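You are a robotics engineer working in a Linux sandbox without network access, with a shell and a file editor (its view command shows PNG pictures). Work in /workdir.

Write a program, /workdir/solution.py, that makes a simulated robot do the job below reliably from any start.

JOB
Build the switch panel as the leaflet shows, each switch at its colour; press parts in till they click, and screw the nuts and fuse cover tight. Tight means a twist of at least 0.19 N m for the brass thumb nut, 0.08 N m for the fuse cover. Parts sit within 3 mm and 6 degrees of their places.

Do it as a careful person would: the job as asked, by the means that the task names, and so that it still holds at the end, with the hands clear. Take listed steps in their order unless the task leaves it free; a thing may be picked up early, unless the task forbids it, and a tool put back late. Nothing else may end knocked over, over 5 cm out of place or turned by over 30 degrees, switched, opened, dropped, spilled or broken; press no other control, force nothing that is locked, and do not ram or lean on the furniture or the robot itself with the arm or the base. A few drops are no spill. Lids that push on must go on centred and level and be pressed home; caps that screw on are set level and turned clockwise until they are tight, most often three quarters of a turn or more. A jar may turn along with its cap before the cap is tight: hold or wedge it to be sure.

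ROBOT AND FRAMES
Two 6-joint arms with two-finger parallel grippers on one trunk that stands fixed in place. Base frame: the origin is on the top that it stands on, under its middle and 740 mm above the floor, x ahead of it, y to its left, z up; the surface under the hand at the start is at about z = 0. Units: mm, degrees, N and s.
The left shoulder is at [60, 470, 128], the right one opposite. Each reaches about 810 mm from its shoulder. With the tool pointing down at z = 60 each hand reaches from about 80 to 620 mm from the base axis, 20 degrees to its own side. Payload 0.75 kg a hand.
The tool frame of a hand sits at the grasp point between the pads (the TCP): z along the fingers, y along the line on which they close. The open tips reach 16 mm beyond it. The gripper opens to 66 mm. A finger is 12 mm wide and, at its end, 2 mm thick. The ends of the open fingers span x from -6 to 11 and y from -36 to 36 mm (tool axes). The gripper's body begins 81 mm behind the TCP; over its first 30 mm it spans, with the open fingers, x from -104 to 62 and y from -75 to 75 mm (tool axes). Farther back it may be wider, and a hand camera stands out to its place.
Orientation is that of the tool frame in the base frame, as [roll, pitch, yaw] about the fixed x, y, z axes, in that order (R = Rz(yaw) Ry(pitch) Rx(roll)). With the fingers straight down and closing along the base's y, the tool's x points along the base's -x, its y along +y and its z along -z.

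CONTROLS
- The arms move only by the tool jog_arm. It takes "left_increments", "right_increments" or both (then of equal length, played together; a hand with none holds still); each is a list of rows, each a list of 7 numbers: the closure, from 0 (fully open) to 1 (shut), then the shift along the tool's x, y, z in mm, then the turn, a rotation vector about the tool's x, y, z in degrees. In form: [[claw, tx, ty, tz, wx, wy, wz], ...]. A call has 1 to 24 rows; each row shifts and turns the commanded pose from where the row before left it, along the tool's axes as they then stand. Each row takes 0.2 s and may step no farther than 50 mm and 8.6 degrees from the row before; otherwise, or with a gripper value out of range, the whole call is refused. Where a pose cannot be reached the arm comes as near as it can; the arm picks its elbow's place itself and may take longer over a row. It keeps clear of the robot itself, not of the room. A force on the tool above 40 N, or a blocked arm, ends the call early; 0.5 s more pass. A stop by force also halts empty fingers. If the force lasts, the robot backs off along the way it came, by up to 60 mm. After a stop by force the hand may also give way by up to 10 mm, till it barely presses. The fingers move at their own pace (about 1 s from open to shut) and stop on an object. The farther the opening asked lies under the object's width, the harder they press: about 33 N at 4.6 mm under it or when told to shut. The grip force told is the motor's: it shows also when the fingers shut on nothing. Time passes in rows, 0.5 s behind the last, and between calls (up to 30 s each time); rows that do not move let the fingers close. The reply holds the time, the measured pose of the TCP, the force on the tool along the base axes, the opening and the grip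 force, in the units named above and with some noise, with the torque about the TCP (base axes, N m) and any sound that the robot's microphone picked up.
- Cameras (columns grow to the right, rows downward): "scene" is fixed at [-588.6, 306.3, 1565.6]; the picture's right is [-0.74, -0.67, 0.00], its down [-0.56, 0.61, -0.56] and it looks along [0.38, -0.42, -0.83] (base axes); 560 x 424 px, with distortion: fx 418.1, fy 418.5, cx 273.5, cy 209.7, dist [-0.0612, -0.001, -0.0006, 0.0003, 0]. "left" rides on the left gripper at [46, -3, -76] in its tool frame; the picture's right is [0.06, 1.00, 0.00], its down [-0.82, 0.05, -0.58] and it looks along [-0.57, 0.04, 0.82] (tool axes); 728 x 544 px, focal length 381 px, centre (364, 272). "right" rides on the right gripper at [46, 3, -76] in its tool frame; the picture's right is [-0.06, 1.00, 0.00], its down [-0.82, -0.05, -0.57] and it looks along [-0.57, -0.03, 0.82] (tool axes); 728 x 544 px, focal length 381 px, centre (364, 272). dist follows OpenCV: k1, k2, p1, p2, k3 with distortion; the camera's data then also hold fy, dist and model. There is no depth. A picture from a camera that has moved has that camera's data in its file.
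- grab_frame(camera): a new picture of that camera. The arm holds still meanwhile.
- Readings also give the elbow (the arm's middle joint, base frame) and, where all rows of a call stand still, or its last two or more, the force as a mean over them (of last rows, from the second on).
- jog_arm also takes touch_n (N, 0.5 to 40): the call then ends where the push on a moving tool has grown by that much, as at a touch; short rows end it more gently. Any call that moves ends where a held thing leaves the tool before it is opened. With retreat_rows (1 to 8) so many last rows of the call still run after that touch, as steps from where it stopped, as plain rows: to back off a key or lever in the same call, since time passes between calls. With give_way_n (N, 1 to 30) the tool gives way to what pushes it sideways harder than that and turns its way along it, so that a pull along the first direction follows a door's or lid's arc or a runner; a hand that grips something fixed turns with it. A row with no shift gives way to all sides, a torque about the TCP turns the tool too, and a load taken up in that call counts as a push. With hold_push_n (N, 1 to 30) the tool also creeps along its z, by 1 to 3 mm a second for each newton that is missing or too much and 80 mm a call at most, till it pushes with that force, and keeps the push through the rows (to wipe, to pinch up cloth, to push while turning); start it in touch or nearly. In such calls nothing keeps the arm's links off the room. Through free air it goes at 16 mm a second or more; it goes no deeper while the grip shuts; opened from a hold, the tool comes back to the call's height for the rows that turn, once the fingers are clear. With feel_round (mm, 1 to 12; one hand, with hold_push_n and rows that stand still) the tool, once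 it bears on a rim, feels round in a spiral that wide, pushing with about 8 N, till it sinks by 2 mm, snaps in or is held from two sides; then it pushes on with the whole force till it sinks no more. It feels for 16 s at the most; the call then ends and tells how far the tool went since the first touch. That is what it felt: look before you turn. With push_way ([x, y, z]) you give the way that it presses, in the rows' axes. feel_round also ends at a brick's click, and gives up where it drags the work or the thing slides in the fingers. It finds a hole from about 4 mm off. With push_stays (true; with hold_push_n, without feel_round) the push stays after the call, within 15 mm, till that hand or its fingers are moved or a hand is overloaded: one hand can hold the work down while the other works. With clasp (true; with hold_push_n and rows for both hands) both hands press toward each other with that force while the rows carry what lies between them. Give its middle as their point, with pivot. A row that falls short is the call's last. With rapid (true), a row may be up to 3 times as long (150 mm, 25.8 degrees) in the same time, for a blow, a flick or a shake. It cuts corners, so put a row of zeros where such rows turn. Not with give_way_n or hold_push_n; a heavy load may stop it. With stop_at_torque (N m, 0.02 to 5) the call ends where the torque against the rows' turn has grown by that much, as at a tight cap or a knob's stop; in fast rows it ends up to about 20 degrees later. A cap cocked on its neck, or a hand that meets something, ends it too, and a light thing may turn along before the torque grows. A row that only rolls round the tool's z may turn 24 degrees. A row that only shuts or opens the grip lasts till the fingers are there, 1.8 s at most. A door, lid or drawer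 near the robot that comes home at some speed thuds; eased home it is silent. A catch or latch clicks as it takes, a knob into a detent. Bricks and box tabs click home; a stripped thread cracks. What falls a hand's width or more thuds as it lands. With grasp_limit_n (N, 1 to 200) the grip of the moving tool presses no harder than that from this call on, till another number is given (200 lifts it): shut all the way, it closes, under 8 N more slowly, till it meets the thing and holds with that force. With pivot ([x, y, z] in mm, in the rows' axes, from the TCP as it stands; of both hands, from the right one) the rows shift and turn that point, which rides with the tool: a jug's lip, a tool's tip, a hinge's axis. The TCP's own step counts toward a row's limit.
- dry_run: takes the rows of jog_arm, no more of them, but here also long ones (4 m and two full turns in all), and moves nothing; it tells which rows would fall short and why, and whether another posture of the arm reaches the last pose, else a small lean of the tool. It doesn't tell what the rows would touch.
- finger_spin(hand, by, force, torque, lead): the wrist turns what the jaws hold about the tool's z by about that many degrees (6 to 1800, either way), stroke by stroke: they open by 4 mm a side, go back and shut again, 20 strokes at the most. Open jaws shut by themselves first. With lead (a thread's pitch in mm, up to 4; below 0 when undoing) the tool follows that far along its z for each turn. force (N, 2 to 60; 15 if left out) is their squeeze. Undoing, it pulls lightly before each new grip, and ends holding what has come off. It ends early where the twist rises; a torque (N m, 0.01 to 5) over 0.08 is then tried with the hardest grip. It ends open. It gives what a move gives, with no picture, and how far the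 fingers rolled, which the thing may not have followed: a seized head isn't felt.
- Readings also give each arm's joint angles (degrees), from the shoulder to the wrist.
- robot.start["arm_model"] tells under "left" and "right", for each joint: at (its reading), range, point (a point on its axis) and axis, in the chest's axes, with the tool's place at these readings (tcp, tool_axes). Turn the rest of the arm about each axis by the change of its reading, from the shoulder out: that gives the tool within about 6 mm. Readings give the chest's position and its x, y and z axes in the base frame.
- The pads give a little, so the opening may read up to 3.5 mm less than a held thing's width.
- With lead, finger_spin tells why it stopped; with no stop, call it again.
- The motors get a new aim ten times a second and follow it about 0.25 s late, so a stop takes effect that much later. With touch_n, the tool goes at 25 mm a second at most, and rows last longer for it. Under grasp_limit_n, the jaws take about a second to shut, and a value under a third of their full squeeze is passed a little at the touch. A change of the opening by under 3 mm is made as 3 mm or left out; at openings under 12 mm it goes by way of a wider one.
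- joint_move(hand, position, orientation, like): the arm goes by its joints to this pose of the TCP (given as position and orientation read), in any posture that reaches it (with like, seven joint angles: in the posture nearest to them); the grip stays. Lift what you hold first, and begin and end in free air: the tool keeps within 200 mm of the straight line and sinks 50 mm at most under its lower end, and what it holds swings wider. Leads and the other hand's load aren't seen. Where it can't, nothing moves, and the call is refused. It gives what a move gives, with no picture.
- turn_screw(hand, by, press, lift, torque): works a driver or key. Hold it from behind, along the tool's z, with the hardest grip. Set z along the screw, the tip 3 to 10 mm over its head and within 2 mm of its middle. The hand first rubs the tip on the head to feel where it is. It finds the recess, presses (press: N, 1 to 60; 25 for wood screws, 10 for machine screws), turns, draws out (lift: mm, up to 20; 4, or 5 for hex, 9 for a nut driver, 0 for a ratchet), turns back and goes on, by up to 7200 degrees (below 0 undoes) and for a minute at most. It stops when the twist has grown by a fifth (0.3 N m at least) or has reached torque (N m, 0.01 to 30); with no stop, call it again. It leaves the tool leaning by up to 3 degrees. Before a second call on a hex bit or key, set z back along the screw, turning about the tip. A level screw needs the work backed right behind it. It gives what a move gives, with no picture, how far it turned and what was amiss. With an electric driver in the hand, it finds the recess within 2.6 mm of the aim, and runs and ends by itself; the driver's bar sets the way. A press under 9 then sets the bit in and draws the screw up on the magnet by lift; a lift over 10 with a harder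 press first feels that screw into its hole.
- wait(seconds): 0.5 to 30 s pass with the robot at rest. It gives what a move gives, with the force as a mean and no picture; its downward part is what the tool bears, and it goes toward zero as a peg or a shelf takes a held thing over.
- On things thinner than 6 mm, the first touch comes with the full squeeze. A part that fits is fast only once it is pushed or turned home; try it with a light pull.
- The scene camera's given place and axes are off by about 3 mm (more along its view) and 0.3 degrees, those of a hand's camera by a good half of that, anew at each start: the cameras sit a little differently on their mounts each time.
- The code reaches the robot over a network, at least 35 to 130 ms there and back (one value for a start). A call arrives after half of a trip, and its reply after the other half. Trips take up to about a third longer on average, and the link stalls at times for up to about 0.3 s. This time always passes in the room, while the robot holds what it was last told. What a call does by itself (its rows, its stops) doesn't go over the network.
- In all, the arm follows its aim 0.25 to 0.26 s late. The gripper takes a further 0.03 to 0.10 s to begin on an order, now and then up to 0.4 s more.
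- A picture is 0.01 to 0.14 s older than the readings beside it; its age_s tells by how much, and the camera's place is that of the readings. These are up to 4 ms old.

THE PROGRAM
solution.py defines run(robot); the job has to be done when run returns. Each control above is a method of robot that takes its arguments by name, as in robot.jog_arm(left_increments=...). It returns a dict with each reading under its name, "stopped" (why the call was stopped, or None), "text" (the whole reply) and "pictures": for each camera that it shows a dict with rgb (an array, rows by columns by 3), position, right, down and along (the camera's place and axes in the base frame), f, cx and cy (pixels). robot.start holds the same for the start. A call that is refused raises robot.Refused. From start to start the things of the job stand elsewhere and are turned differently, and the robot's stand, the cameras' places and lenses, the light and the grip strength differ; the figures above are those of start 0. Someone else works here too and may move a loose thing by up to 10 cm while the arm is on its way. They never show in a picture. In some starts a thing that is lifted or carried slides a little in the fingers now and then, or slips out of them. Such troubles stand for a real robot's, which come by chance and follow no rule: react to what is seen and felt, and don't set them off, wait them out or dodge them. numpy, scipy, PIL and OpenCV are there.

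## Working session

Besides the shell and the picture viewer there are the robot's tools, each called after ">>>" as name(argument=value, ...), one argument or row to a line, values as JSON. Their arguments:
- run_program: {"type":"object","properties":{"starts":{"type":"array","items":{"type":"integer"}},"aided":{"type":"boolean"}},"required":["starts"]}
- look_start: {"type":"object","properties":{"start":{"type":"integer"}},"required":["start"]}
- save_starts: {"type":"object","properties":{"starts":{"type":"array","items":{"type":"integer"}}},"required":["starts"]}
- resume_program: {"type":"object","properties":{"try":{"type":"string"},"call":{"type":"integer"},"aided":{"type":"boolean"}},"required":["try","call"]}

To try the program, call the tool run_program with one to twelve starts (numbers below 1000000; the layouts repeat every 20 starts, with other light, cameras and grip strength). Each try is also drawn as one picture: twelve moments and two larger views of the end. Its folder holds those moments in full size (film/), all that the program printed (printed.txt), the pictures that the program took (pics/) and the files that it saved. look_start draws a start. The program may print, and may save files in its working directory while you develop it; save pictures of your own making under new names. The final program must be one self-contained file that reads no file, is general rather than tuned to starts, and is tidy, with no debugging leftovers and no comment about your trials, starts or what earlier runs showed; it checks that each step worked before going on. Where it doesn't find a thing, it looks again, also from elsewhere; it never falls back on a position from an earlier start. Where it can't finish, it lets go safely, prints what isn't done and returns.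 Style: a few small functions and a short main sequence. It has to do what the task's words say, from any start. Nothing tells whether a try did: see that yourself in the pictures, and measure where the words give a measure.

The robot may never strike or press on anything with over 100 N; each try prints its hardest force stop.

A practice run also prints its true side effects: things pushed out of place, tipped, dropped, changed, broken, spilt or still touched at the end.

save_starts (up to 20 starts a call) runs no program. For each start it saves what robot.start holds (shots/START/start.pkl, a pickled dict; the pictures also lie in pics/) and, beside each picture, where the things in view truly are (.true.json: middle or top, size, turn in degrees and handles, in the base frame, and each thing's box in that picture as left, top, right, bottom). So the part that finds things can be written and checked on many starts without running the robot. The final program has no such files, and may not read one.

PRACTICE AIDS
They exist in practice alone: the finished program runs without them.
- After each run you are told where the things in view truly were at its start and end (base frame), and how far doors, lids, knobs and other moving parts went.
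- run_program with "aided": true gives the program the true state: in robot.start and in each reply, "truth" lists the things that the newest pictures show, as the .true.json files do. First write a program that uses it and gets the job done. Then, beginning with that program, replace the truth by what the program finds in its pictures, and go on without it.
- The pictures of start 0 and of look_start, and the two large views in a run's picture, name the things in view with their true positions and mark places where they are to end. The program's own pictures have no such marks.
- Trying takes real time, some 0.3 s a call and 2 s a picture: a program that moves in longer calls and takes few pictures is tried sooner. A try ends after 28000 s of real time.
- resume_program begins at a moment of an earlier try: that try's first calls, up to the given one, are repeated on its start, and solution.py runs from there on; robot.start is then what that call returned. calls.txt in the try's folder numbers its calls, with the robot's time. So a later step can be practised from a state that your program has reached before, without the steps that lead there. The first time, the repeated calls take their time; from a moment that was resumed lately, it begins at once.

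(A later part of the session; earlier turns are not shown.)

View /workdir/pics/m.png

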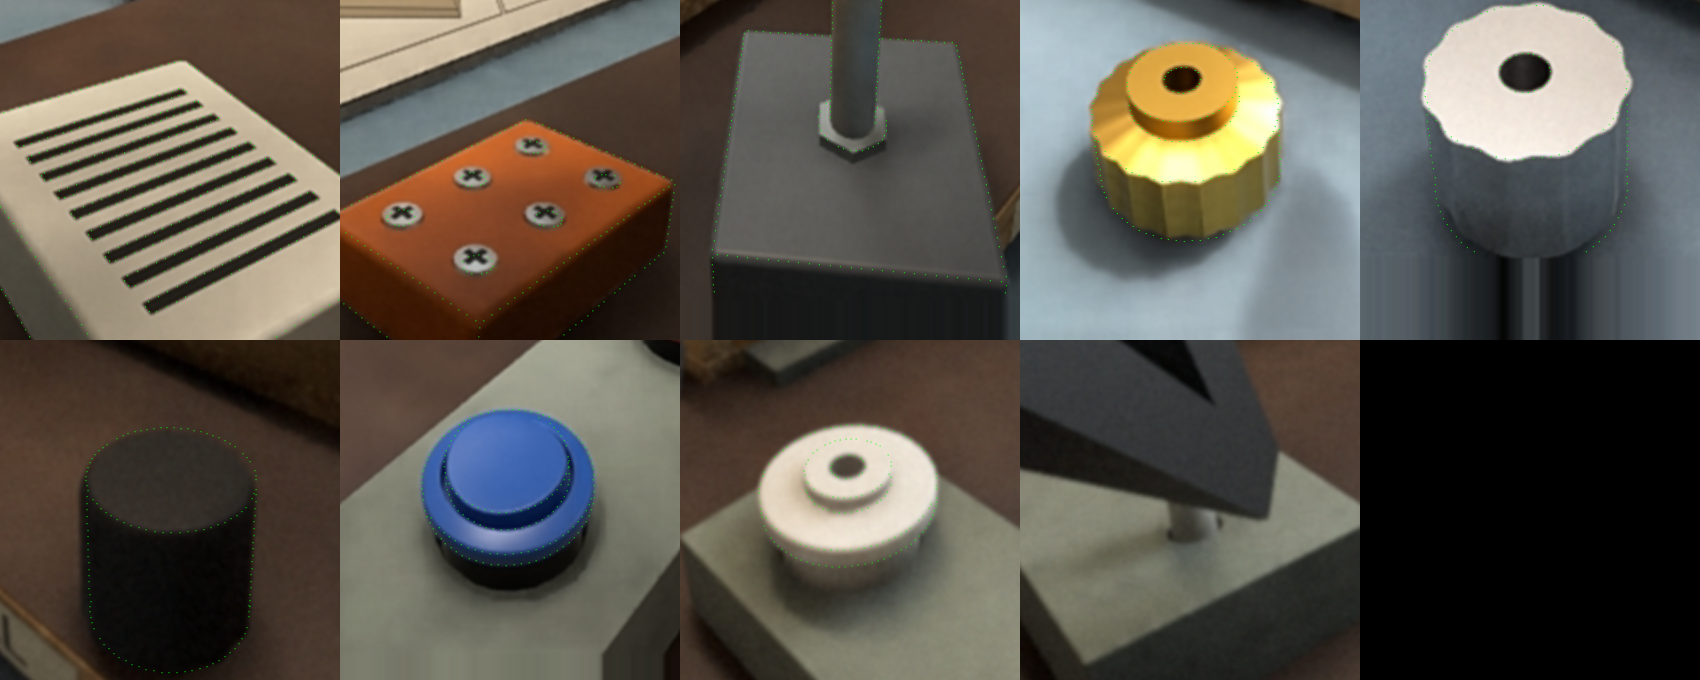

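```bash
cd /workdir; ls; ls src dev runs; wc -l src/*
```

```text
dev
mont.py
pics
runs
shots
solution.py
src
start0
tab.py
tab2.py
dev:
ba.pkl
ba.py
click.py
crop.py
errfit.py
fing.py
fing2.py
kin.py
load.py
t_cal.py
t_dims.py
truecam.py
views.pkl
vis0.py

runs:
002_start1
003_start0
004_start1
004_start16
004_start6
004_start7
005_start15
006_start16

src:
a_geometry.py
b_shapes.py
c_kit.py
d_vision.py
e_arm.py
   63 src/a_geometry.py
  149 src/b_shapes.py
   13 src/c_kit.py
  151 src/d_vision.py
  109 src/e_arm.py
  485 total
```

```bash
cd /workdir; cat src/a_geometry.py src/b_shapes.py src/c_kit.py
```

```text
import itertools

import cv2
import numpy as np
from scipy.spatial.transform import Rotation

X, Y, Z = np.eye(3)
DOWN = np.diag([-1.0, 1.0, -1.0])


# ---------------------------------------------------------------- poses

def rot(vector):
    """Rotation matrix of a rotation vector in degrees."""
    return cv2.Rodrigues(np.radians(np.asarray(vector, float)))[0]


def rotvec(matrix):
    return Rotation.from_matrix(matrix[:3, :3]).as_rotvec(degrees=True)


def frame(position=(0, 0, 0), axes=np.eye(3)):
    pose = np.eye(4)
    pose[:3, :3], pose[:3, 3] = axes, position
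    return pose


def inv(pose):
    return frame(-pose[:3, :3].T @ pose[:3, 3], pose[:3, :3].T)


def apply(pose, points):
    return np.asarray(points, float) @ pose[:3, :3].T + pose[:3, 3]


def shifted(pose, by):
    return frame(pose[:3, 3] + by, pose[:3, :3])


def nudged(pose, twist):
    """The pose shifted by twist[:3] and turned about its own origin by twist[3:]."""
    return frame(pose[:3, 3] + twist[:3], rot(twist[3:]) @ pose[:3, :3])


def twist_between(pose, goal):
    return np.r_[goal[:3, 3] - pose[:3, 3], rotvec(goal[:3, :3] @ pose[:3, :3].T)]


def norm(vectors):
    return np.linalg.norm(vectors, axis=-1)


def unit(vectors):
    return vectors / np.maximum(norm(vectors), 1e-9)[..., None]


def angle(a, b):
    return np.degrees(np.arccos(np.clip(unit(a) @ unit(b), -1, 1)))


def swing(a, b):
    """The shortest rotation that takes direction a to direction b."""
    return rot(unit(np.cross(a, b)) * angle(a, b))


# ---------------------------------------------------------------- shapes

class Shape:
    """Upright boxes and tubes, with the edges that a camera sees on them."""

    def __init__(self):
        self.edges = np.zeros((0, 6))
        self.boxes, self.tubes = [], []

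    def line(self, a, b):
        step = np.subtract(b, a)
        count = int(norm(step) / 1.2 + 1.37)
        points = a + np.outer((np.arange(count) + 0.5) / count, step)
        self.edges = np.vstack([self.edges, np.c_[points, np.tile(unit(step), (count, 1))]])
        return self

    def rect(self, x, y, size_x, size_y, z):
        corners = [(x + i * size_x / 2, y + j * size_y / 2, z) for i, j in ((1, 1), (1, -1), (-1, -1), (-1, 1))]
        for i in range(4):
            self.line(corners[i - 1], corners[i])
        return self

    def ring(self, x, y, diameter, z):
        turn = np.linspace(0, 2 * np.pi, int(diameter * 3 + 8.37), endpoint=False)
        out = np.c_[np.cos(turn), np.sin(turn), 0 * turn]
        self.edges = np.vstack([self.edges, np.c_[out * diameter / 2 + (x, y, z), np.cross(Z, out)]])
        return self

    def solid(self, x, y, size_x, size_y, foot, top):
        self.boxes.append(np.array([[x - size_x / 2, y - size_y / 2, foot], [x + size_x / 2, y + size_y / 2, top]]))
        return self

    def box(self, x, y, size_x, size_y, foot, top, all_edges=False):
        self.solid(x, y, size_x, size_y, foot, top).rect(x, y, size_x, size_y, top)
        if all_edges:
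            self.rect(x, y, size_x, size_y, foot)
            for i, j in itertools.product((-0.5, 0.5), repeat=2):
                self.line((x + i * size_x, y + j * size_y, foot), (x + i * size_x, y + j * size_y, top))
        return self

    def tube(self, x, y, diameter, foot, top, all_edges=True):
        self.tubes.append((x, y, diameter / 2, foot, top))
        if all_edges:
            self.ring(x, y, diameter, foot)
        return self.ring(x, y, diameter, top)

    def outline(self, eye):
        """Edge points and their directions, with the flanks of the tubes as seen from eye."""
        parts = [self.edges]
        for x, y, radius, foot, top in self.tubes:
            half = np.arccos(radius / max(np.hypot(eye[0] - x, eye[1] - y), radius))
            heights = np.linspace(foot + 0.5, top - 0.5, int(top - foot + 0.63))
            for turn in np.arctan2(eye[1] - y, eye[0] - x) + np.array([half, -half]):
                flank = np.tile([x + radius * np.cos(turn), y + radius * np.sin(turn), 0, *Z], (len(heights), 1))
                flank[:, 2] = heights
                parts.append(flank)
        return np.vstack(parts)

    def hides(self, eye, points, skin=0.15):
        """Which of the points the shape, shrunk by skin, hides from eye."""
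        rays = (points - eye + 1e-9).T
        hidden = np.zeros(len(points), bool)
        for low, high in self.boxes:
            a, b = (low + skin - eye)[:, None] / rays, (high - skin - eye)[:, None] / rays
            hidden |= np.minimum(a, b).max(0, initial=0) < np.maximum(a, b).min(0, initial=1)
        for x, y, radius, foot, top in self.tubes:
            offset, square = eye[:2] - (x, y), rays[0] ** 2 + rays[1] ** 2
            middle = -(offset @ rays[:2]) / square
            half = np.sqrt(np.maximum(middle ** 2 - (offset @ offset - (radius - skin) ** 2) / square, 0))
            a, b = (foot + skin - eye[2]) / rays[2], (top - skin - eye[2]) / rays[2]
            enter, leave = np.maximum(middle - half, np.minimum(a, b)), np.minimum(middle + half, np.maximum(a, b))
            hidden |= np.maximum(enter, 0) < np.minimum(leave, 1)
        return hidden

    def distance(self, points):
        """The least distance from the points to the shape; negative inside it."""
        gaps = [np.maximum(low - points, points - high) for low, high in self.boxes]
        gaps += [np.c_[norm(points[:, :2] - (x, y)) - radius, np.maximum(foot - points[:, 2], points[:, 2] - top)]
                 for x, y, radius, foot, top in self.tubes]
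        return min((norm(np.maximum(gap, 0)) + np.minimum(gap.max(1), 0)).min(initial=1e3) for gap in gaps)

    def hulls(self):
        """The corner points of each solid."""
        turn = np.arange(16) * np.pi / 8
        return [np.array(list(itertools.product(*box.T))) for box in self.boxes] + [
            np.array([(x + radius * np.cos(a), y + radius * np.sin(a), z) for a in turn for z in (foot, top)])
            for x, y, radius, foot, top in self.tubes]


# Sections through a finger in the tool frame: x from and to, y from and to (from the opening outward), z.
FINGER = np.array([(-1.5, 8.3, 0, 2.5, 16), (-10.7, 15, 2.5, 13, -10), (-21.3, 22, 4.2, 24, -40),
                   (-27, 29, 5, 25, -49), (-27, 27, 7, 25, -70)])


def finger_hulls(gap):
    return [np.array([(x, side * (y + gap / 2), row[4]) for row in FINGER[i:i + 2] for x in row[:2] for y in row[2:4]])
            for side in (1, -1) for i in range(len(FINGER) - 1)]


def finger_edges(gap):
    shape = Shape()
    for side in (1, -1):
        far, near, back, outer, outer_back = (np.array(
            [(-1.5, 0, 16), (8.3, 0, 16), (-21.3, 5.4, -40), (8.3, 2.55, 16), (13.7, 12.9, -10)]
        ) + Y * gap / 2) * (1, side, 1)
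        shape.line(far, near).line(far, back).line(outer, outer_back)
    return shape


def grid(*axes):
    return np.array(list(itertools.product(*axes)), float)


def hand_points(gap):
    """Points on the fingers, the gripper's body and the camera, in the tool frame."""
    sections = np.vstack([np.linspace(a, b, 5) for a, b in zip(FINGER, FINGER[1:])])
    finger = np.vstack([grid(np.linspace(*row[:2], 3), row[2:4] + gap / 2, row[4:]) for row in sections])
    return np.vstack([finger, finger * (1, -1, 1), grid((-25, 35), np.linspace(-75, 75, 7), (-81,)),
                      grid((62,), (-20, 0, 20), (-72, -100)), grid((-104, -65), (-25, 0, 25), (-100, -150))])


def board_shape():
    shape = Shape().box(0, 0, 320, 720, 0, 15).box(-60, 265, 40, 140, 15, 33).box(-110, -240, 40, 90, 15, 30.8)
    for side in (1, -1):
        shape.box(-65, side * 147.7, 36, 13.8, 15, 21)
        for x in (-100, -30):
            shape.box(x, side * 98.3, 13.5, 30, 15, 21)
    return shape


def housing_shape():
    shape = Shape().rect(0, 0, 58, 280, 38).rect(0, 0, 40, 244, 38).solid(0, 0, 58, 280, 0, 3)
    for side in (1, -1):
        shape.solid(side * 24.5, 0, 9, 280, 0, 38).solid(0, side * 131, 58, 18, 0, 38)
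        shape.tube(0, side * 131, 4, 38, 53, False)
        for y in (97.5, 42.5, 15.5, -23.5, -48.5, -79.5):
            shape.line((-19, y + side * 1.5, 6), (19, y + side * 1.5, 6))
    return shape


def fascia_shape():
    shape = Shape().box(0, 0, 58, 280, 0, 6, True).tube(0, -86, 14, 6, 14).ring(0, -86, 6.4, 14)
    for y in (96, 64, 32):
        shape.ring(0, y, 19.4, 6).rect(20, y, 8, 22, 6)
    for y, diameter in ((131, 5.1), (-4, 6.9), (-42, 21.9), (-131, 5.1)):
        shape.ring(0, y, diameter, 6)
    return shape.solid(0, -86, 10, 10, -14, 0)


# ---------------------------------------------------------------- the kit

WORK_DISTANCE = 320


class Thing:
    def __init__(self, name, shape, pose=None):
        self.name, self.shape, self.pose = name, shape, pose

    def moved(self, motion):
        return Thing(self.name, self.shape, motion @ self.pose)
```

```bash
cd /workdir; cat src/d_vision.py src/e_arm.py
```

```text
# ---------------------------------------------------------------- pictures

class View:
    """A hand camera's picture, its pose over the board and what the fingers leave free of it."""

    def __init__(self, picture, joints, mount, gap):
        self.image = cv2.GaussianBlur(picture["rgb"].astype(np.float32), (0, 0), 0.7)
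        self.focal, self.centre = picture["f"], np.array([picture["cx"], picture["cy"]]) - 0.5
        self.joints, self.camera, self.maps = joints, mount, {}
        self.free = ~self.cover(finger_hulls(gap), 5)
        self.free[:4] = self.free[-4:] = self.free[:, :4] = self.free[:, -4:] = False

    def project(self, points):
        local = apply(inv(self.camera), points)
        return local[..., :2] / np.maximum(local[..., 2:], 1) * self.focal + self.centre

    def pixel(self, uv):
        rows, columns = self.image.shape[:2]
        return np.clip(uv[..., 1] + 0.5, 0, rows - 1).astype(int), np.clip(uv[..., 0] + 0.5, 0, columns - 1).astype(int)

    def cover(self, hulls, margin=0):
        """The pixels that convex solids cover."""
        mask = np.zeros(self.image.shape[:2], np.uint8)
        for hull in hulls:
            cv2.fillConvexPoly(mask, cv2.convexHull(self.project(hull).round().astype(np.int32)), 1)
        return cv2.dilate(mask, np.ones((2 * margin + 1,) * 2)) > 0

    def shows(self, points, blockers=()):
        seen = self.free[self.pixel(self.project(points))]
        for thing in blockers:
            into = inv(thing.pose)
            seen[seen] = ~thing.shape.hides(apply(into, self.camera[:3, 3]), apply(into, points[seen]))
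        return seen

    def edges(self, shape, pose, blockers=(), spacing=3):
        """The visible edge points of a shape: in space, in the picture, and their normals there."""
        eye = apply(inv(pose), self.camera[:3, 3])
        edges = shape.outline(eye)
        edges = edges[self.shows(apply(pose, edges[:, :3]), blockers)]
        edges = edges[~shape.hides(eye, edges[:, :3])]
        uv = self.project(apply(pose, edges[:, :3]))
        _, kept = np.unique(uv // spacing @ (1, 1000), return_index=True)
        along = unit(self.project(apply(pose, edges[kept, :3] + 0.1 * edges[kept, 3:])) - uv[kept])
        return apply(pose, edges[kept, :3]), uv[kept], along[:, ::-1] * (-1, 1)

    def steps(self, uv, normals, reach):
        """Where the colour steps along each normal, and how clearly (0 to 1)."""
        offsets = np.arange(-reach - 2, reach + 3)
        lines = uv[:, None] + offsets[:, None] * normals[:, None]
        along = (normals[:, ::-1] * (1, -1))[:, None]
        profile = sum(cv2.remap(self.image, np.float32(lines + side * along), None, cv2.INTER_LINEAR,
                                borderMode=cv2.BORDER_REPLICATE) for side in (-1.5, 0, 1.5)) / 3
        slope = norm(profile[:, 2:] - profile[:, :-2])
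        before, here, after = slope[:, :-2], slope[:, 1:-1], slope[:, 2:]
        places = offsets[2:-2] + np.clip(0.5 * (before - after) / np.minimum(before - 2 * here + after, -1e-6), -1, 1)
        contrast = (here / (0.07 * norm(profile[:, 2:-2]) + 5)) ** 2
        return places, (here >= before) * (here > after) * contrast / (contrast + 1)

    def edge_map(self, blur):
        """For eight directions of the normal: how much more edge lies near each pixel than around it."""
        if blur not in self.maps:
            level = np.log(cv2.GaussianBlur(self.image, (0, 0), 1) + 25)
            dx, dy = cv2.Sobel(level, -1, 1, 0), cv2.Sobel(level, -1, 0, 1)
            xx, yy, xy = (np.einsum("ijk,ijk->ij", a, b) for a, b in ((dx, dx), (dy, dy), (dx, dy)))
            layers = []
            for turn in np.arange(8, dtype=np.float32) * np.pi / 4:
                edge = np.maximum((xx - yy) * np.cos(turn) + 2 * xy * np.sin(turn), 0) / (xx + yy + 0.1) * self.free
                around = cv2.blur(edge, (8 * blur + 1,) * 2)
                layers.append((cv2.GaussianBlur(edge, (0, 0), blur) - 0.6 * around) * self.free)
            self.maps[blur] = np.array(layers)
        return self.maps[blur]


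def direction_index(normals):
    return np.round(np.arctan2(normals[..., 1], normals[..., 0]) / np.pi * 8).astype(int) % 8


class Fit:
    """Moves things together about a pivot until their edges lie on edges of the views."""

    def __init__(self, views, things, pivot, covariance, blockers=(), widths=(5, 2.5, 1.2), twist=np.zeros(6)):
        self.views, self.things, self.pivot, self.twist = views, things, frame(pivot), twist
        self.blockers = list(dict.fromkeys([*things, *blockers]))
        self.quality, self.count, self.information = 0, 0, np.zeros((6, 6))
        prior = np.linalg.inv(covariance)
        for width in widths:
            found = list(self.measure(int(2.5 * width + 2)))
            if found:
                self.solve(*map(np.vstack, zip(*found)), width, prior)

    @property
    def motion(self):
        return nudged(self.pivot, self.twist) @ inv(self.pivot)

    @property
    def evidence(self):
        return (self.quality - 0.35) * self.count

    def measure(self, reach):
        for view, thing in itertools.product(self.views, self.things):
            others = [other.moved(self.motion) if other in self.things else other
                      for other in self.blockers if other is not thing]
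            points, uv, normals = view.edges(thing.shape, self.motion @ thing.pose, others)
            if len(points):
                by_shift = np.array([((view.project(points + 0.01 * axis) - uv) * normals).sum(1) * 100
                                     for axis in (X, Y, Z)]).T
                by_turn = np.radians(np.cross(points - self.pivot[:3, 3] - self.twist[:3], by_shift))
                yield (np.c_[by_shift, by_turn], *view.steps(uv, normals, reach))

    def solve(self, slopes, places, clarity, width, prior):
        change = np.zeros(6)
        for _ in range(6):
            weights = clarity * np.exp(-0.5 * ((places - (slopes @ change)[:, None]) / width) ** 2)
            total = weights.sum(1) + 1e-9
            trust = total / (total + 0.3) / (1.5 * width) ** 2
            self.information = slopes.T @ (slopes * trust[:, None])
            pull = slopes.T @ (trust * (weights * places).sum(1) / total) - prior @ self.twist
            change = np.linalg.solve(self.information + prior, pull)
        self.twist = self.twist + change
        self.quality, self.count = weights.max(1).mean(), len(slopes)


def spread(shift, turn):
    """Covariance of a twist from its standard deviations in mm and degrees."""
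    return np.diag(np.r_[np.ones(3) * shift, np.ones(3) * turn] ** 2)


def wide_fit(view, things, pivot, covariance):
    """A fit for when the things may lie far from where they are expected in the picture."""
    edges = np.vstack([np.c_[apply(thing.pose, thing.shape.edges[::13, :3]),
                             thing.shape.edges[::13, 3:] @ thing.pose[:3, :3].T] for thing in things])
    points, directions = np.float32(edges[:, :3] - pivot), edges[:, 3:]
    along = view.project(edges[:, :3] + directions) - view.project(edges[:, :3])
    layers = direction_index(along[:, ::-1] * (-1, 1))

    def score(twists):
        turns = np.float32(Rotation.from_rotvec(-twists[:, 3:], degrees=True).as_matrix())
        uv = view.project(points @ turns + (pivot + twists[:, None, :3]))
        return view.edge_map(4)[(layers, *view.pixel(uv))].sum(1)

    random = np.random.default_rng(0)
    twists = np.zeros((1, 6))
    for count, scale, kept in ((6000, 1, 100), (30, 0.25, 40), (50, 0.1, 12), (80, 0.04, 3)):
        twists = np.repeat(twists, count, 0)
        twists += scale * random.multivariate_normal(np.zeros(6), covariance, len(twists))
        scores = np.concatenate([score(batch) for batch in np.array_split(twists, 30)])
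        twists = twists[np.argsort(-scores)[:kept]]
    fits = [Fit([view], things, pivot, covariance, widths=(8, 5, 3, 2, 1.2), twist=twist) for twist in twists]
    return max(fits, key=lambda fit: fit.evidence)


# ---------------------------------------------------------------- arms

class Trouble(Exception):
    """A step did not work out."""


class Chain:
    """The geometry of one arm, and its calibration against the board. Joint angles are in degrees."""

    def __init__(self, start, side):
        model = start["arm_model"][side]
        points = np.array(model["point"]) + start["chest position"]
        self.shoulder, self.sign = points[1], np.sign(model["axis"][0][2])
        upper = points[3] - points[1]
        self.upper, self.fore = norm(upper), norm(points[5] - points[3])
        self.hand = norm(np.subtract(model["tcp"], model["point"][5]))
        outward = rot(Z * self.sign * model["at"][0]) @ X
        self.crank = np.degrees(np.arctan2(upper @ outward, upper[2])) - model["at"][1]
        self.limits = np.delete(model["range"], 2, 0) + (4.0, -4.0)
        self.limits[2, 0], self.limits[3], self.limits[4, 0] = self.crank + 8, (-110, 110), 10
        self.reported_mount = inv(self.read_pose(start, side)) @ self.camera_pose(start["pictures"][side])
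        self.mount = self.reported_mount
        # The base's twist in the board frame, the joints' offsets and the twist of the camera on its mount.
        self.errors = np.r_[-X * WORK_DISTANCE, np.zeros(15)]
        self.doubt = np.diag(np.r_[60, 60, 5, 0.5, 0.5, 3, 1.5, 1, 1.5, 4, 4, 4, [0.5] * 3, [0.25] * 3] ** 2)

    @staticmethod
    def read_pose(reply, side):
        axes = Rotation.from_euler("xyz", reply[side + "_orientation"], degrees=True).as_matrix()
        return frame(reply[side + "_position"], axes)

    @staticmethod
    def camera_pose(picture):
        axes = np.transpose([picture["right"], picture["down"], picture["along"]])
        return frame(picture["position"], Rotation.from_matrix(axes).as_matrix())

    def forward(self, joints):
        """The tool's pose as the robot reads it."""
        upper = rot(Z * self.sign * joints[0]) @ rot(Y * (joints[1] + self.crank))
        fore = upper @ rot(Y * (joints[2] - self.crank))
        hand = fore @ rot(Z * self.sign * joints[3]) @ rot(Y * joints[4]) @ rot(Z * self.sign * joints[5])
        return frame(self.shoulder + self.upper * upper[:, 2] + self.fore * fore[:, 2] + self.hand * hand[:, 2], hand)

    def inverse(self, pose):
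        wrist = pose[:3, 3] - self.hand * pose[:3, 2] - self.shoulder
        bend = np.arccos(np.clip((wrist @ wrist - self.upper ** 2 - self.fore ** 2) / (2 * self.upper * self.fore), -1, 1))
        lean = np.arctan2(norm(wrist[:2]), wrist[2])
        lean -= np.arctan2(self.fore * np.sin(bend), self.upper + self.fore * np.cos(bend))
        bearing, lean, bend = np.degrees([np.arctan2(wrist[1], wrist[0]), lean, bend])
        hand = (rot(Z * bearing) @ rot(Y * (lean + bend))).T @ pose[:3, :3]
        roll, spin = np.degrees([np.arctan2(hand[1, 2], hand[0, 2]), np.arctan2(hand[2, 1], -hand[2, 0])])
        return np.array([self.sign * bearing, lean - self.crank, bend + self.crank,
                         self.sign * roll, angle(hand[:, 2], Z), self.sign * spin])

    def tool_at(self, joints, errors=None):
        """The tool's true pose in the board frame."""
        errors = self.errors if errors is None else errors
        return nudged(frame(), errors[:6]) @ self.forward(joints + errors[6:12])

    def camera_at(self, joints, errors=None):
        errors = self.errors if errors is None else errors
        return self.tool_at(joints, errors) @ nudged(self.mount, errors[12:])

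    def joints_for(self, pose):
        return self.inverse(inv(nudged(frame(), self.errors[:6])) @ pose) - self.errors[6:12]

    def leeway(self, pose):
        """By how many degrees the joints stay within their limits at this pose."""
        joints = self.joints_for(pose)
        return min((joints - self.limits[:, 0]).min(), (self.limits[:, 1] - joints).min())

    def jacobian(self, joints):
        pose = self.tool_at(joints)
        return np.array([twist_between(pose, self.tool_at(joints + 0.01 * axis)) * 100 for axis in np.eye(6)]).T

    @property
    def foot(self):
        return apply(nudged(frame(), self.errors[:6]), self.shoulder * (1, 1, 0))

    def find_mount(self, picture, gap):
        """Correct the camera's place on the hand by where its picture shows the fingers."""
        view = View(picture, None, self.reported_mount, gap)
        view.free[4:-4, 4:-4] = True
        fingers = [Thing("fingers", finger_edges(gap), frame())]
        fits = [Fit([view], fingers, 16 * Z, spread(3, 0.01), widths=(8, 5, 3, 1.2), twist=np.r_[x, np.zeros(5)])
                for x in (-4, 0, 4)]
        self.mount = inv(max(fits, key=lambda fit: fit.quality).motion) @ self.reported_mount

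    def calibrate(self, view, landmarks, blockers=()):
        """Place the view by the landmarks it shows, and refine the arm's errors with it (a Kalman step)."""
        view.camera = self.camera_at(view.joints)
        pivot = view.camera[:3, 3]
        slopes = np.array([twist_between(view.camera, self.camera_at(view.joints, self.errors + 0.01 * axis)) * -100
                           for axis in np.eye(18)]).T
        covariance = slopes @ self.doubt @ slopes.T + spread(0.2, 0.05)
        if np.trace(covariance[3:, 3:]) > 1 or np.trace(covariance[:3, :3]) > 25:
            fit = wide_fit(view, landmarks, pivot, covariance)
        else:
            fit = Fit([view], landmarks, pivot, covariance, blockers, (4, 2, 1.2))
        if fit.quality < 0.42 or fit.count < 60:
            return fit
        gain = self.doubt @ slopes.T
        self.errors = self.errors + gain @ np.linalg.solve(covariance, fit.twist)
        self.doubt = self.doubt - gain @ np.linalg.solve(fit.information @ covariance + np.eye(6), fit.information) @ gain.T
        self.doubt = (self.doubt + self.doubt.T) / 2
        view.camera = inv(fit.motion) @ view.camera
        return fit
```

```bash
cd /workdir; cat dev/load.py dev/kin.py dev/t_cal.py mont.py
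```

```text
import os
os.environ['OPENBLAS_NUM_THREADS']='1';os.environ['OMP_NUM_THREADS']='1'
import glob,pickle,sys,time
for f in sorted(glob.glob('/workdir/src/*.py')): exec(compile(open(f).read(),f,'exec'))
np.set_printoptions(suppress=True,linewidth=200,precision=2);cv2.setNumThreads(1)
def overlay(view,things,sc=1,box=None,blockers=None):
    im=cv2.resize(view.image[...,::-1].astype(np.uint8),None,fx=sc,fy=sc,interpolation=cv2.INTER_CUBIC)
    for t in things:
        for u,v in (view.edges(t.shape,t.pose,[o for o in (things if blockers is None else blockers) if o is not t])[1]+.5)*sc: im[int(v),int(u)]=(0,255,0)
    if box is not None:
        u,v=(view.project(np.array(box[0]))+.5)*sc; im=cv2.getRectSubPix(im,(box[1],box[1]),(float(u),float(v)))
    return np.ascontiguousarray(im[::-1,::-1])
def sheet(T,cols,f='/workdir/pics/m.png'):
    T=list(T)
    while len(T)%cols:T.append(T[0]*0)
    cv2.imwrite(f,np.vstack([np.hstack(T[i:i+cols]) for i in range(0,len(T),cols)]))
import numpy as np, cv2, pickle, time, os, sys
from scipy.spatial.transform import Rotation as Rot
DOWN=np.diag([-1.,1,-1])
def rot(v): return cv2.Rodrigues(np.asarray(v,float))[0]
def rvec(R): return Rot.from_matrix(R).as_rotvec()
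def pose(r,h): return np.array(r[h+'_position']),Rot.from_euler('xyz',r[h+'_orientation'],degrees=True).as_matrix()
def E(yaw=0,pitch=0,roll=0): return Rot.from_euler('xyz',[roll,pitch,yaw],degrees=True).as_matrix()@DOWN
USE=[0,1,3,4,5,6]
class Kin:
    def __init__(s,start,h):
        m=start['arm_model'][h]
        s.at=np.radians(m['at'])[USE]; s.rng=np.radians(m['range'])[USE]
        s.pt=np.array(m['point'])[USE]+[0,0,128]; s.ax=np.array(m['axis'])[USE]; s.ax/=np.linalg.norm(s.ax,axis=1)[:,None]
        s.p0=np.array(m['tcp'])+[0,0,128]; s.R0=Rot.from_matrix(np.array(m['tool_axes']).T).as_matrix()
    def fk(s,q,jac=False):
        R=np.eye(3);t=np.zeros(3);A=[];P=[]
        for a,p,d in zip(s.ax,s.pt,q-s.at):
            A.append(R@a);P.append(R@p+t)
            r=rot(a*d); t=R@(p-r@p)+t; R=R@r
        p=R@s.p0+t
        if not jac: return p,R@s.R0
        A=np.array(A)
        return p,R@s.R0,np.vstack([np.cross(A,p-np.array(P)).T,A.T])
    def ik(s,p,R,q):
        q=q.copy();W=np.array([1,1,1,200,200,200.])
        for i in range(40):
            a,B,J=s.fk(q,True); e=np.r_[p-a,rvec(R@B.T)]*W
            if np.linalg.norm(e)<.02: return q
            J=J*W[:,None]; d=np.linalg.solve(J.T@J+np.eye(6)*20,J.T@e)
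            q=q+d*min(1,.3/abs(d).max()); q=np.clip(q,s.rng[:,0]+.03,s.rng[:,1]-.03); q[2]=max(q[2],np.radians(14))
        return None
class Arm:
    def __init__(s,robot,h):
        s.r,s.h=robot,h; s.p,s.R=pose(robot.start,h); s.c=0; s.k=Kin(robot.start,h); s.last=robot.start; s.log=[]
        s.q=s.k.ik(s.p,s.R,s.k.at)
    def go(s,p,R,settle=2,**k):
        p=np.array(p,float)
        rv=Rot.from_matrix(s.R.T@R).as_rotvec(degrees=True)
        n=int(max(1,np.ceil(np.linalg.norm(p-s.p)/35),np.ceil(np.linalg.norm(rv)/8)))
        rows=[];d=(p-s.p)/n; a,B,q=s.p,s.R,s.q
        for i in range(n):
            rows.append([s.c,*(B.T@d),*(rv/n)]); a=a+d; B=B@Rot.from_rotvec(rv/n,degrees=True).as_matrix()
            q=s.k.ik(a,B,q)
            if q is None: print('unreachable',s.h,p); return None
        s.p,s.R,s.q=a,B,q
        rows+=[[s.c,0,0,0,0,0,0]]*settle
        for i in range(0,len(rows),24):
            r=s.r.jog_arm(**{s.h+'_increments':[[float(x) for x in w] for w in rows[i:i+24]]},**k)
        s.rep(r);return r
    def still(s,n=2,**k):
        r=s.r.jog_arm(**{s.h+'_increments':[[s.c,0,0,0,0,0,0]]*n},**k);s.rep(r);return r
    def rep(s,r):
        s.last=r
        p,R=pose(r,s.h); q=s.k.ik(p,R,s.q)
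        log(s.h,r['t'],'cmd',s.p.round(1),'err',(p-s.p).round(1),Rot.from_matrix(R@s.R.T).as_rotvec(degrees=True).round(1),'dq',None if q is None else np.degrees(q-s.q).round(2),r[s.h+'_contact_force'],r[s.h+'_finger_gap'],r['stopped'])
    def pic(s):
        r=s.r.grab_frame(camera=s.h); P=dict(r['pictures'][s.h]); P['read']={k:v for k,v in s.last.items() if k not in('pictures','text','truth')};P['h']=s.h;P['truth']=r.get('truth');P['cmd']=(s.p,s.R,s.q)
        LOG.append(P); return P
LOG=[]
def log(*a): print(*a,file=open('log.txt','a'))
exec(open('/workdir/dev/load.py').read())
LM=[Thing('board',board_shape(),frame()),Thing('housing',housing_shape(),frame((-65,0,15))),Thing('fascia',fascia_shape(),frame((50,0,37)))]
out=[]
for st in(16,6,1):
    S=pickle.load(open(f'shots/{st}/start.pkl','rb'));L=pickle.load(open(f'runs/004_start{st}/log.pkl','rb'))
    for h in('left','right'):
        C=Chain(S,h);C.find_mount(S['pictures'][h],66);D=C.doubt.copy()
        PP=[P for P in L if P['h']==h];V=[View(P,C.inverse(C.camera_pose(P)@inv(C.reported_mount)),C.mount,66) for P in PP]
        for ps in range(2):
            C.doubt=D.copy() if ps==0 else np.minimum(D,.5);o=[];t=time.time()
            for v in V[:(4,99)[ps]]:
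                p=C.camera_at(v.joints);f=C.calibrate(v,LM);M=frame([0,-25,100]);o.append('%.2f/%.1f'%(f.quality,norm(twist_between(p@M,v.camera@M)[:3])))
            print(st,h,'%.1fs'%(time.time()-t),*o)
        print(C.errors)
        for v,P in zip(V,PP): v.maps={};v.image=v.image.astype(np.uint8);out.append((st,v.__dict__,P['truth']))
pickle.dump(out,open('dev/views.pkl','wb'))
import sys,cv2,numpy as np
# usage: mont.py out cols scale rot files...
out,cols,sc,rot=sys.argv[1],int(sys.argv[2]),float(sys.argv[3]),int(sys.argv[4])
ims=[]
for f in sys.argv[5:]:
    crop=None
    if '@' in f: f,c=f.split('@');crop=[int(x) for x in c.split(',')]
    im=cv2.imread(f)
    if crop: im=im[crop[1]:crop[3],crop[0]:crop[2]]
    if rot: im=im[::-1,::-1]
    im=cv2.resize(im,None,fx=sc,fy=sc,interpolation=cv2.INTER_CUBIC if sc>1 else cv2.INTER_AREA)
    cv2.putText(im,f.split('/')[-1][:-4],(3,12),0,.45,(0,255,255),1)
    ims.append(im)
H=max(i.shape[0] for i in ims);W=max(i.shape[1] for i in ims)
ims=[cv2.copyMakeBorder(i,0,H-i.shape[0],0,W-i.shape[1],0) for i in ims]
while len(ims)%cols: ims.append(np.zeros_like(ims[0]))
cv2.imwrite(out,np.vstack([np.hstack(ims[i:i+cols]) for i in range(0,len(ims),cols)]))
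```

View /workdir/start0/pics/000_scene.png

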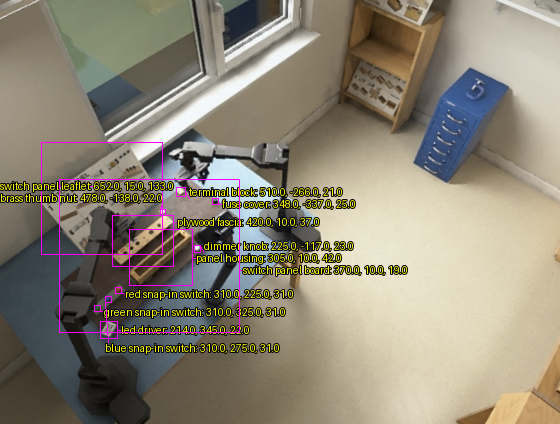

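```bash
cd /workdir; python3 mont.py pics/m.png 2 1 1 start0/pics/000_left.png start0/pics/000_right.png; python3 tab2.py | head -60; cat solution.py | tail -30; ls shots/0 shots/0/pics runs/004_start16
```

```text
== 0 [370.0, 10.0, 19.0] 13
== 1 [270.0, 10.0, 19.0] 14
    led driver [-167.  127.   19.] 131.0 26 [-1.0, 39.0]
    dimmer unit [-179.  261.   34.] -55.0 28 [-1.0, 68.0]
    dimmer knob [-198. -200.    8.] -115.0 180 [0.0, 16.0]
== 2 [320.0, 10.0, 19.0] 15
    fuse cover [  66. -395.   11.] 143.0 90 [-5.0, 27.0]
== 3 [320.0, 10.0, 19.0] 14
    dimmer knob [-191. -131.    8.] -135.0 180 [0.0, 16.0]
== 4 [370.0, 10.0, 19.0] 15
    terminal block [-174. -355.   14.] -89.0 29 [-1.0, 28.0]
== 5 [370.0, 10.0, 19.0] 15
== 6 [370.0, -40.0, 19.0] 15
    dimmer unit [-75. 382.  31.] -180.0 33 [-1.0, 63.0]
    brass thumb nut [ -89. -369.   10.] 121.0 47 [-6.0, 25.0]
    brass thumb nut [-194. -184.    7.] 0.0 180 [0.0, 13.0]
== 7 [370.0, -40.0, 19.0] 16
== 8 [270.0, 10.0, 19.0] 15
    terminal block [-164. -342.   19.] -64.0 42 [-1.0, 38.0]
== 9 [270.0, 10.0, 19.0] 14
    brass thumb nut [-173. -285.    7.] 165.0 0 [0.0, 13.0]
== 10 [370.0, -40.0, 19.0] 16
    terminal block [-165. -112.   18.] 120.0 40 [-1.0, 37.0]
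== 11 [270.0, 10.0, 19.0] 13
    led driver [-165.  250.   20.] -131.0 29 [-1.0, 42.0]
== 12 [370.0, -40.0, 19.0] 14
    dimmer knob [  -7. -373.   13.] -23.0 46 [-4.0, 31.0]
== 13 [370.0, 60.0, 19.0] 16
    led driver [-166.  159.   20.] 135.0 27 [-1.0, 40.0]
    brass thumb nut [ -30. -373.    7.] -148.0 0 [0.0, 13.0]
== 14 [370.0, 10.0, 19.0] 16
    dimmer unit [-101.  383.   33.] 157.0 25 [-1.0, 66.0]
    terminal block [-172.  -99.   12.] -4.0 44 [-1.0, 25.0]
== 15 [270.0, 10.0, 19.0] 15
== 16 [370.0, -40.0, 19.0] 16
== 17 [320.0, -40.0, 19.0] 14
    dimmer knob [  19. -380.   12.] 179.0 90 [-3.0, 26.0]
== 18 [270.0, 10.0, 19.0] 14
    brass thumb nut [-172.   -3.    7.] 76.0 0 [0.0, 13.0]
== 19 [370.0, 60.0, 19.0] 13
    dimmer unit [-185.  182.   31.] 85.0 28 [-1.0, 62.0]
            if q is None: print('unreachable',s.h,p); return None
        s.p,s.R,s.q=a,B,q
        rows+=[[s.c,0,0,0,0,0,0]]*settle
        for i in range(0,len(rows),24):
            r=s.r.jog_arm(**{s.h+'_increments':[[float(x) for x in w] for w in rows[i:i+24]]},**k)
        s.rep(r);return r
    def still(s,n=2,**k):
        r=s.r.jog_arm(**{s.h+'_increments':[[s.c,0,0,0,0,0,0]]*n},**k);s.rep(r);return r
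    def rep(s,r):
        s.last=r
        p,R=pose(r,s.h); q=s.k.ik(p,R,s.q)
        log(s.h,r['t'],'cmd',s.p.round(1),'err',(p-s.p).round(1),Rot.from_matrix(R@s.R.T).as_rotvec(degrees=True).round(1),'dq',None if q is None else np.degrees(q-s.q).round(2),r[s.h+'_contact_force'],r[s.h+'_finger_gap'],r['stopped'])
    def pic(s):
        r=s.r.grab_frame(camera=s.h); P=dict(r['pictures'][s.h]); P['read']={k:v for k,v in s.last.items() if k not in('pictures','text','truth')};P['h']=s.h;P['truth']=r.get('truth');P['cmd']=(s.p,s.R,s.q)
        LOG.append(P); return P
LOG=[]
def log(*a): print(*a,file=open('log.txt','a'))
def run(robot):
    np.set_printoptions(suppress=True,linewidth=200)
    A=Arm(robot,'left')
    A.go([350,200,200],E()); p=np.array([400,200,100.]); A.go(p,E(),0)
    for i in range(3): A.still(3)
    for ax in range(3):
        log('axis',ax)
        for d in [1]*6+[-1]*8:
            p=p+np.eye(3)[ax]*d; A.go(p,E(),0)
    log(robot.dry_run(left_increments=[[0,0,0,1,0,0,0]])['text'])
    A.c=1; A.still(8); log('press')
    for z in (45,40,35,30,25,20,15,10,5,5,15,25,35,45,60):
        r=A.go([400,200,z],E(),3); log('   ',r['left_mean force'],r['left_moment'])
runs/004_start16:
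calls.txt
film
film.png
log.pkl
pics
printed.txt
solution.py

shots/0:
pics
start.pkl

shots/0/pics:
000_left.json
000_left.png
000_left.true.json
000_right.json
000_right.png
000_right.true.json
000_scene.json
000_scene.png
000_scene.true.json
```

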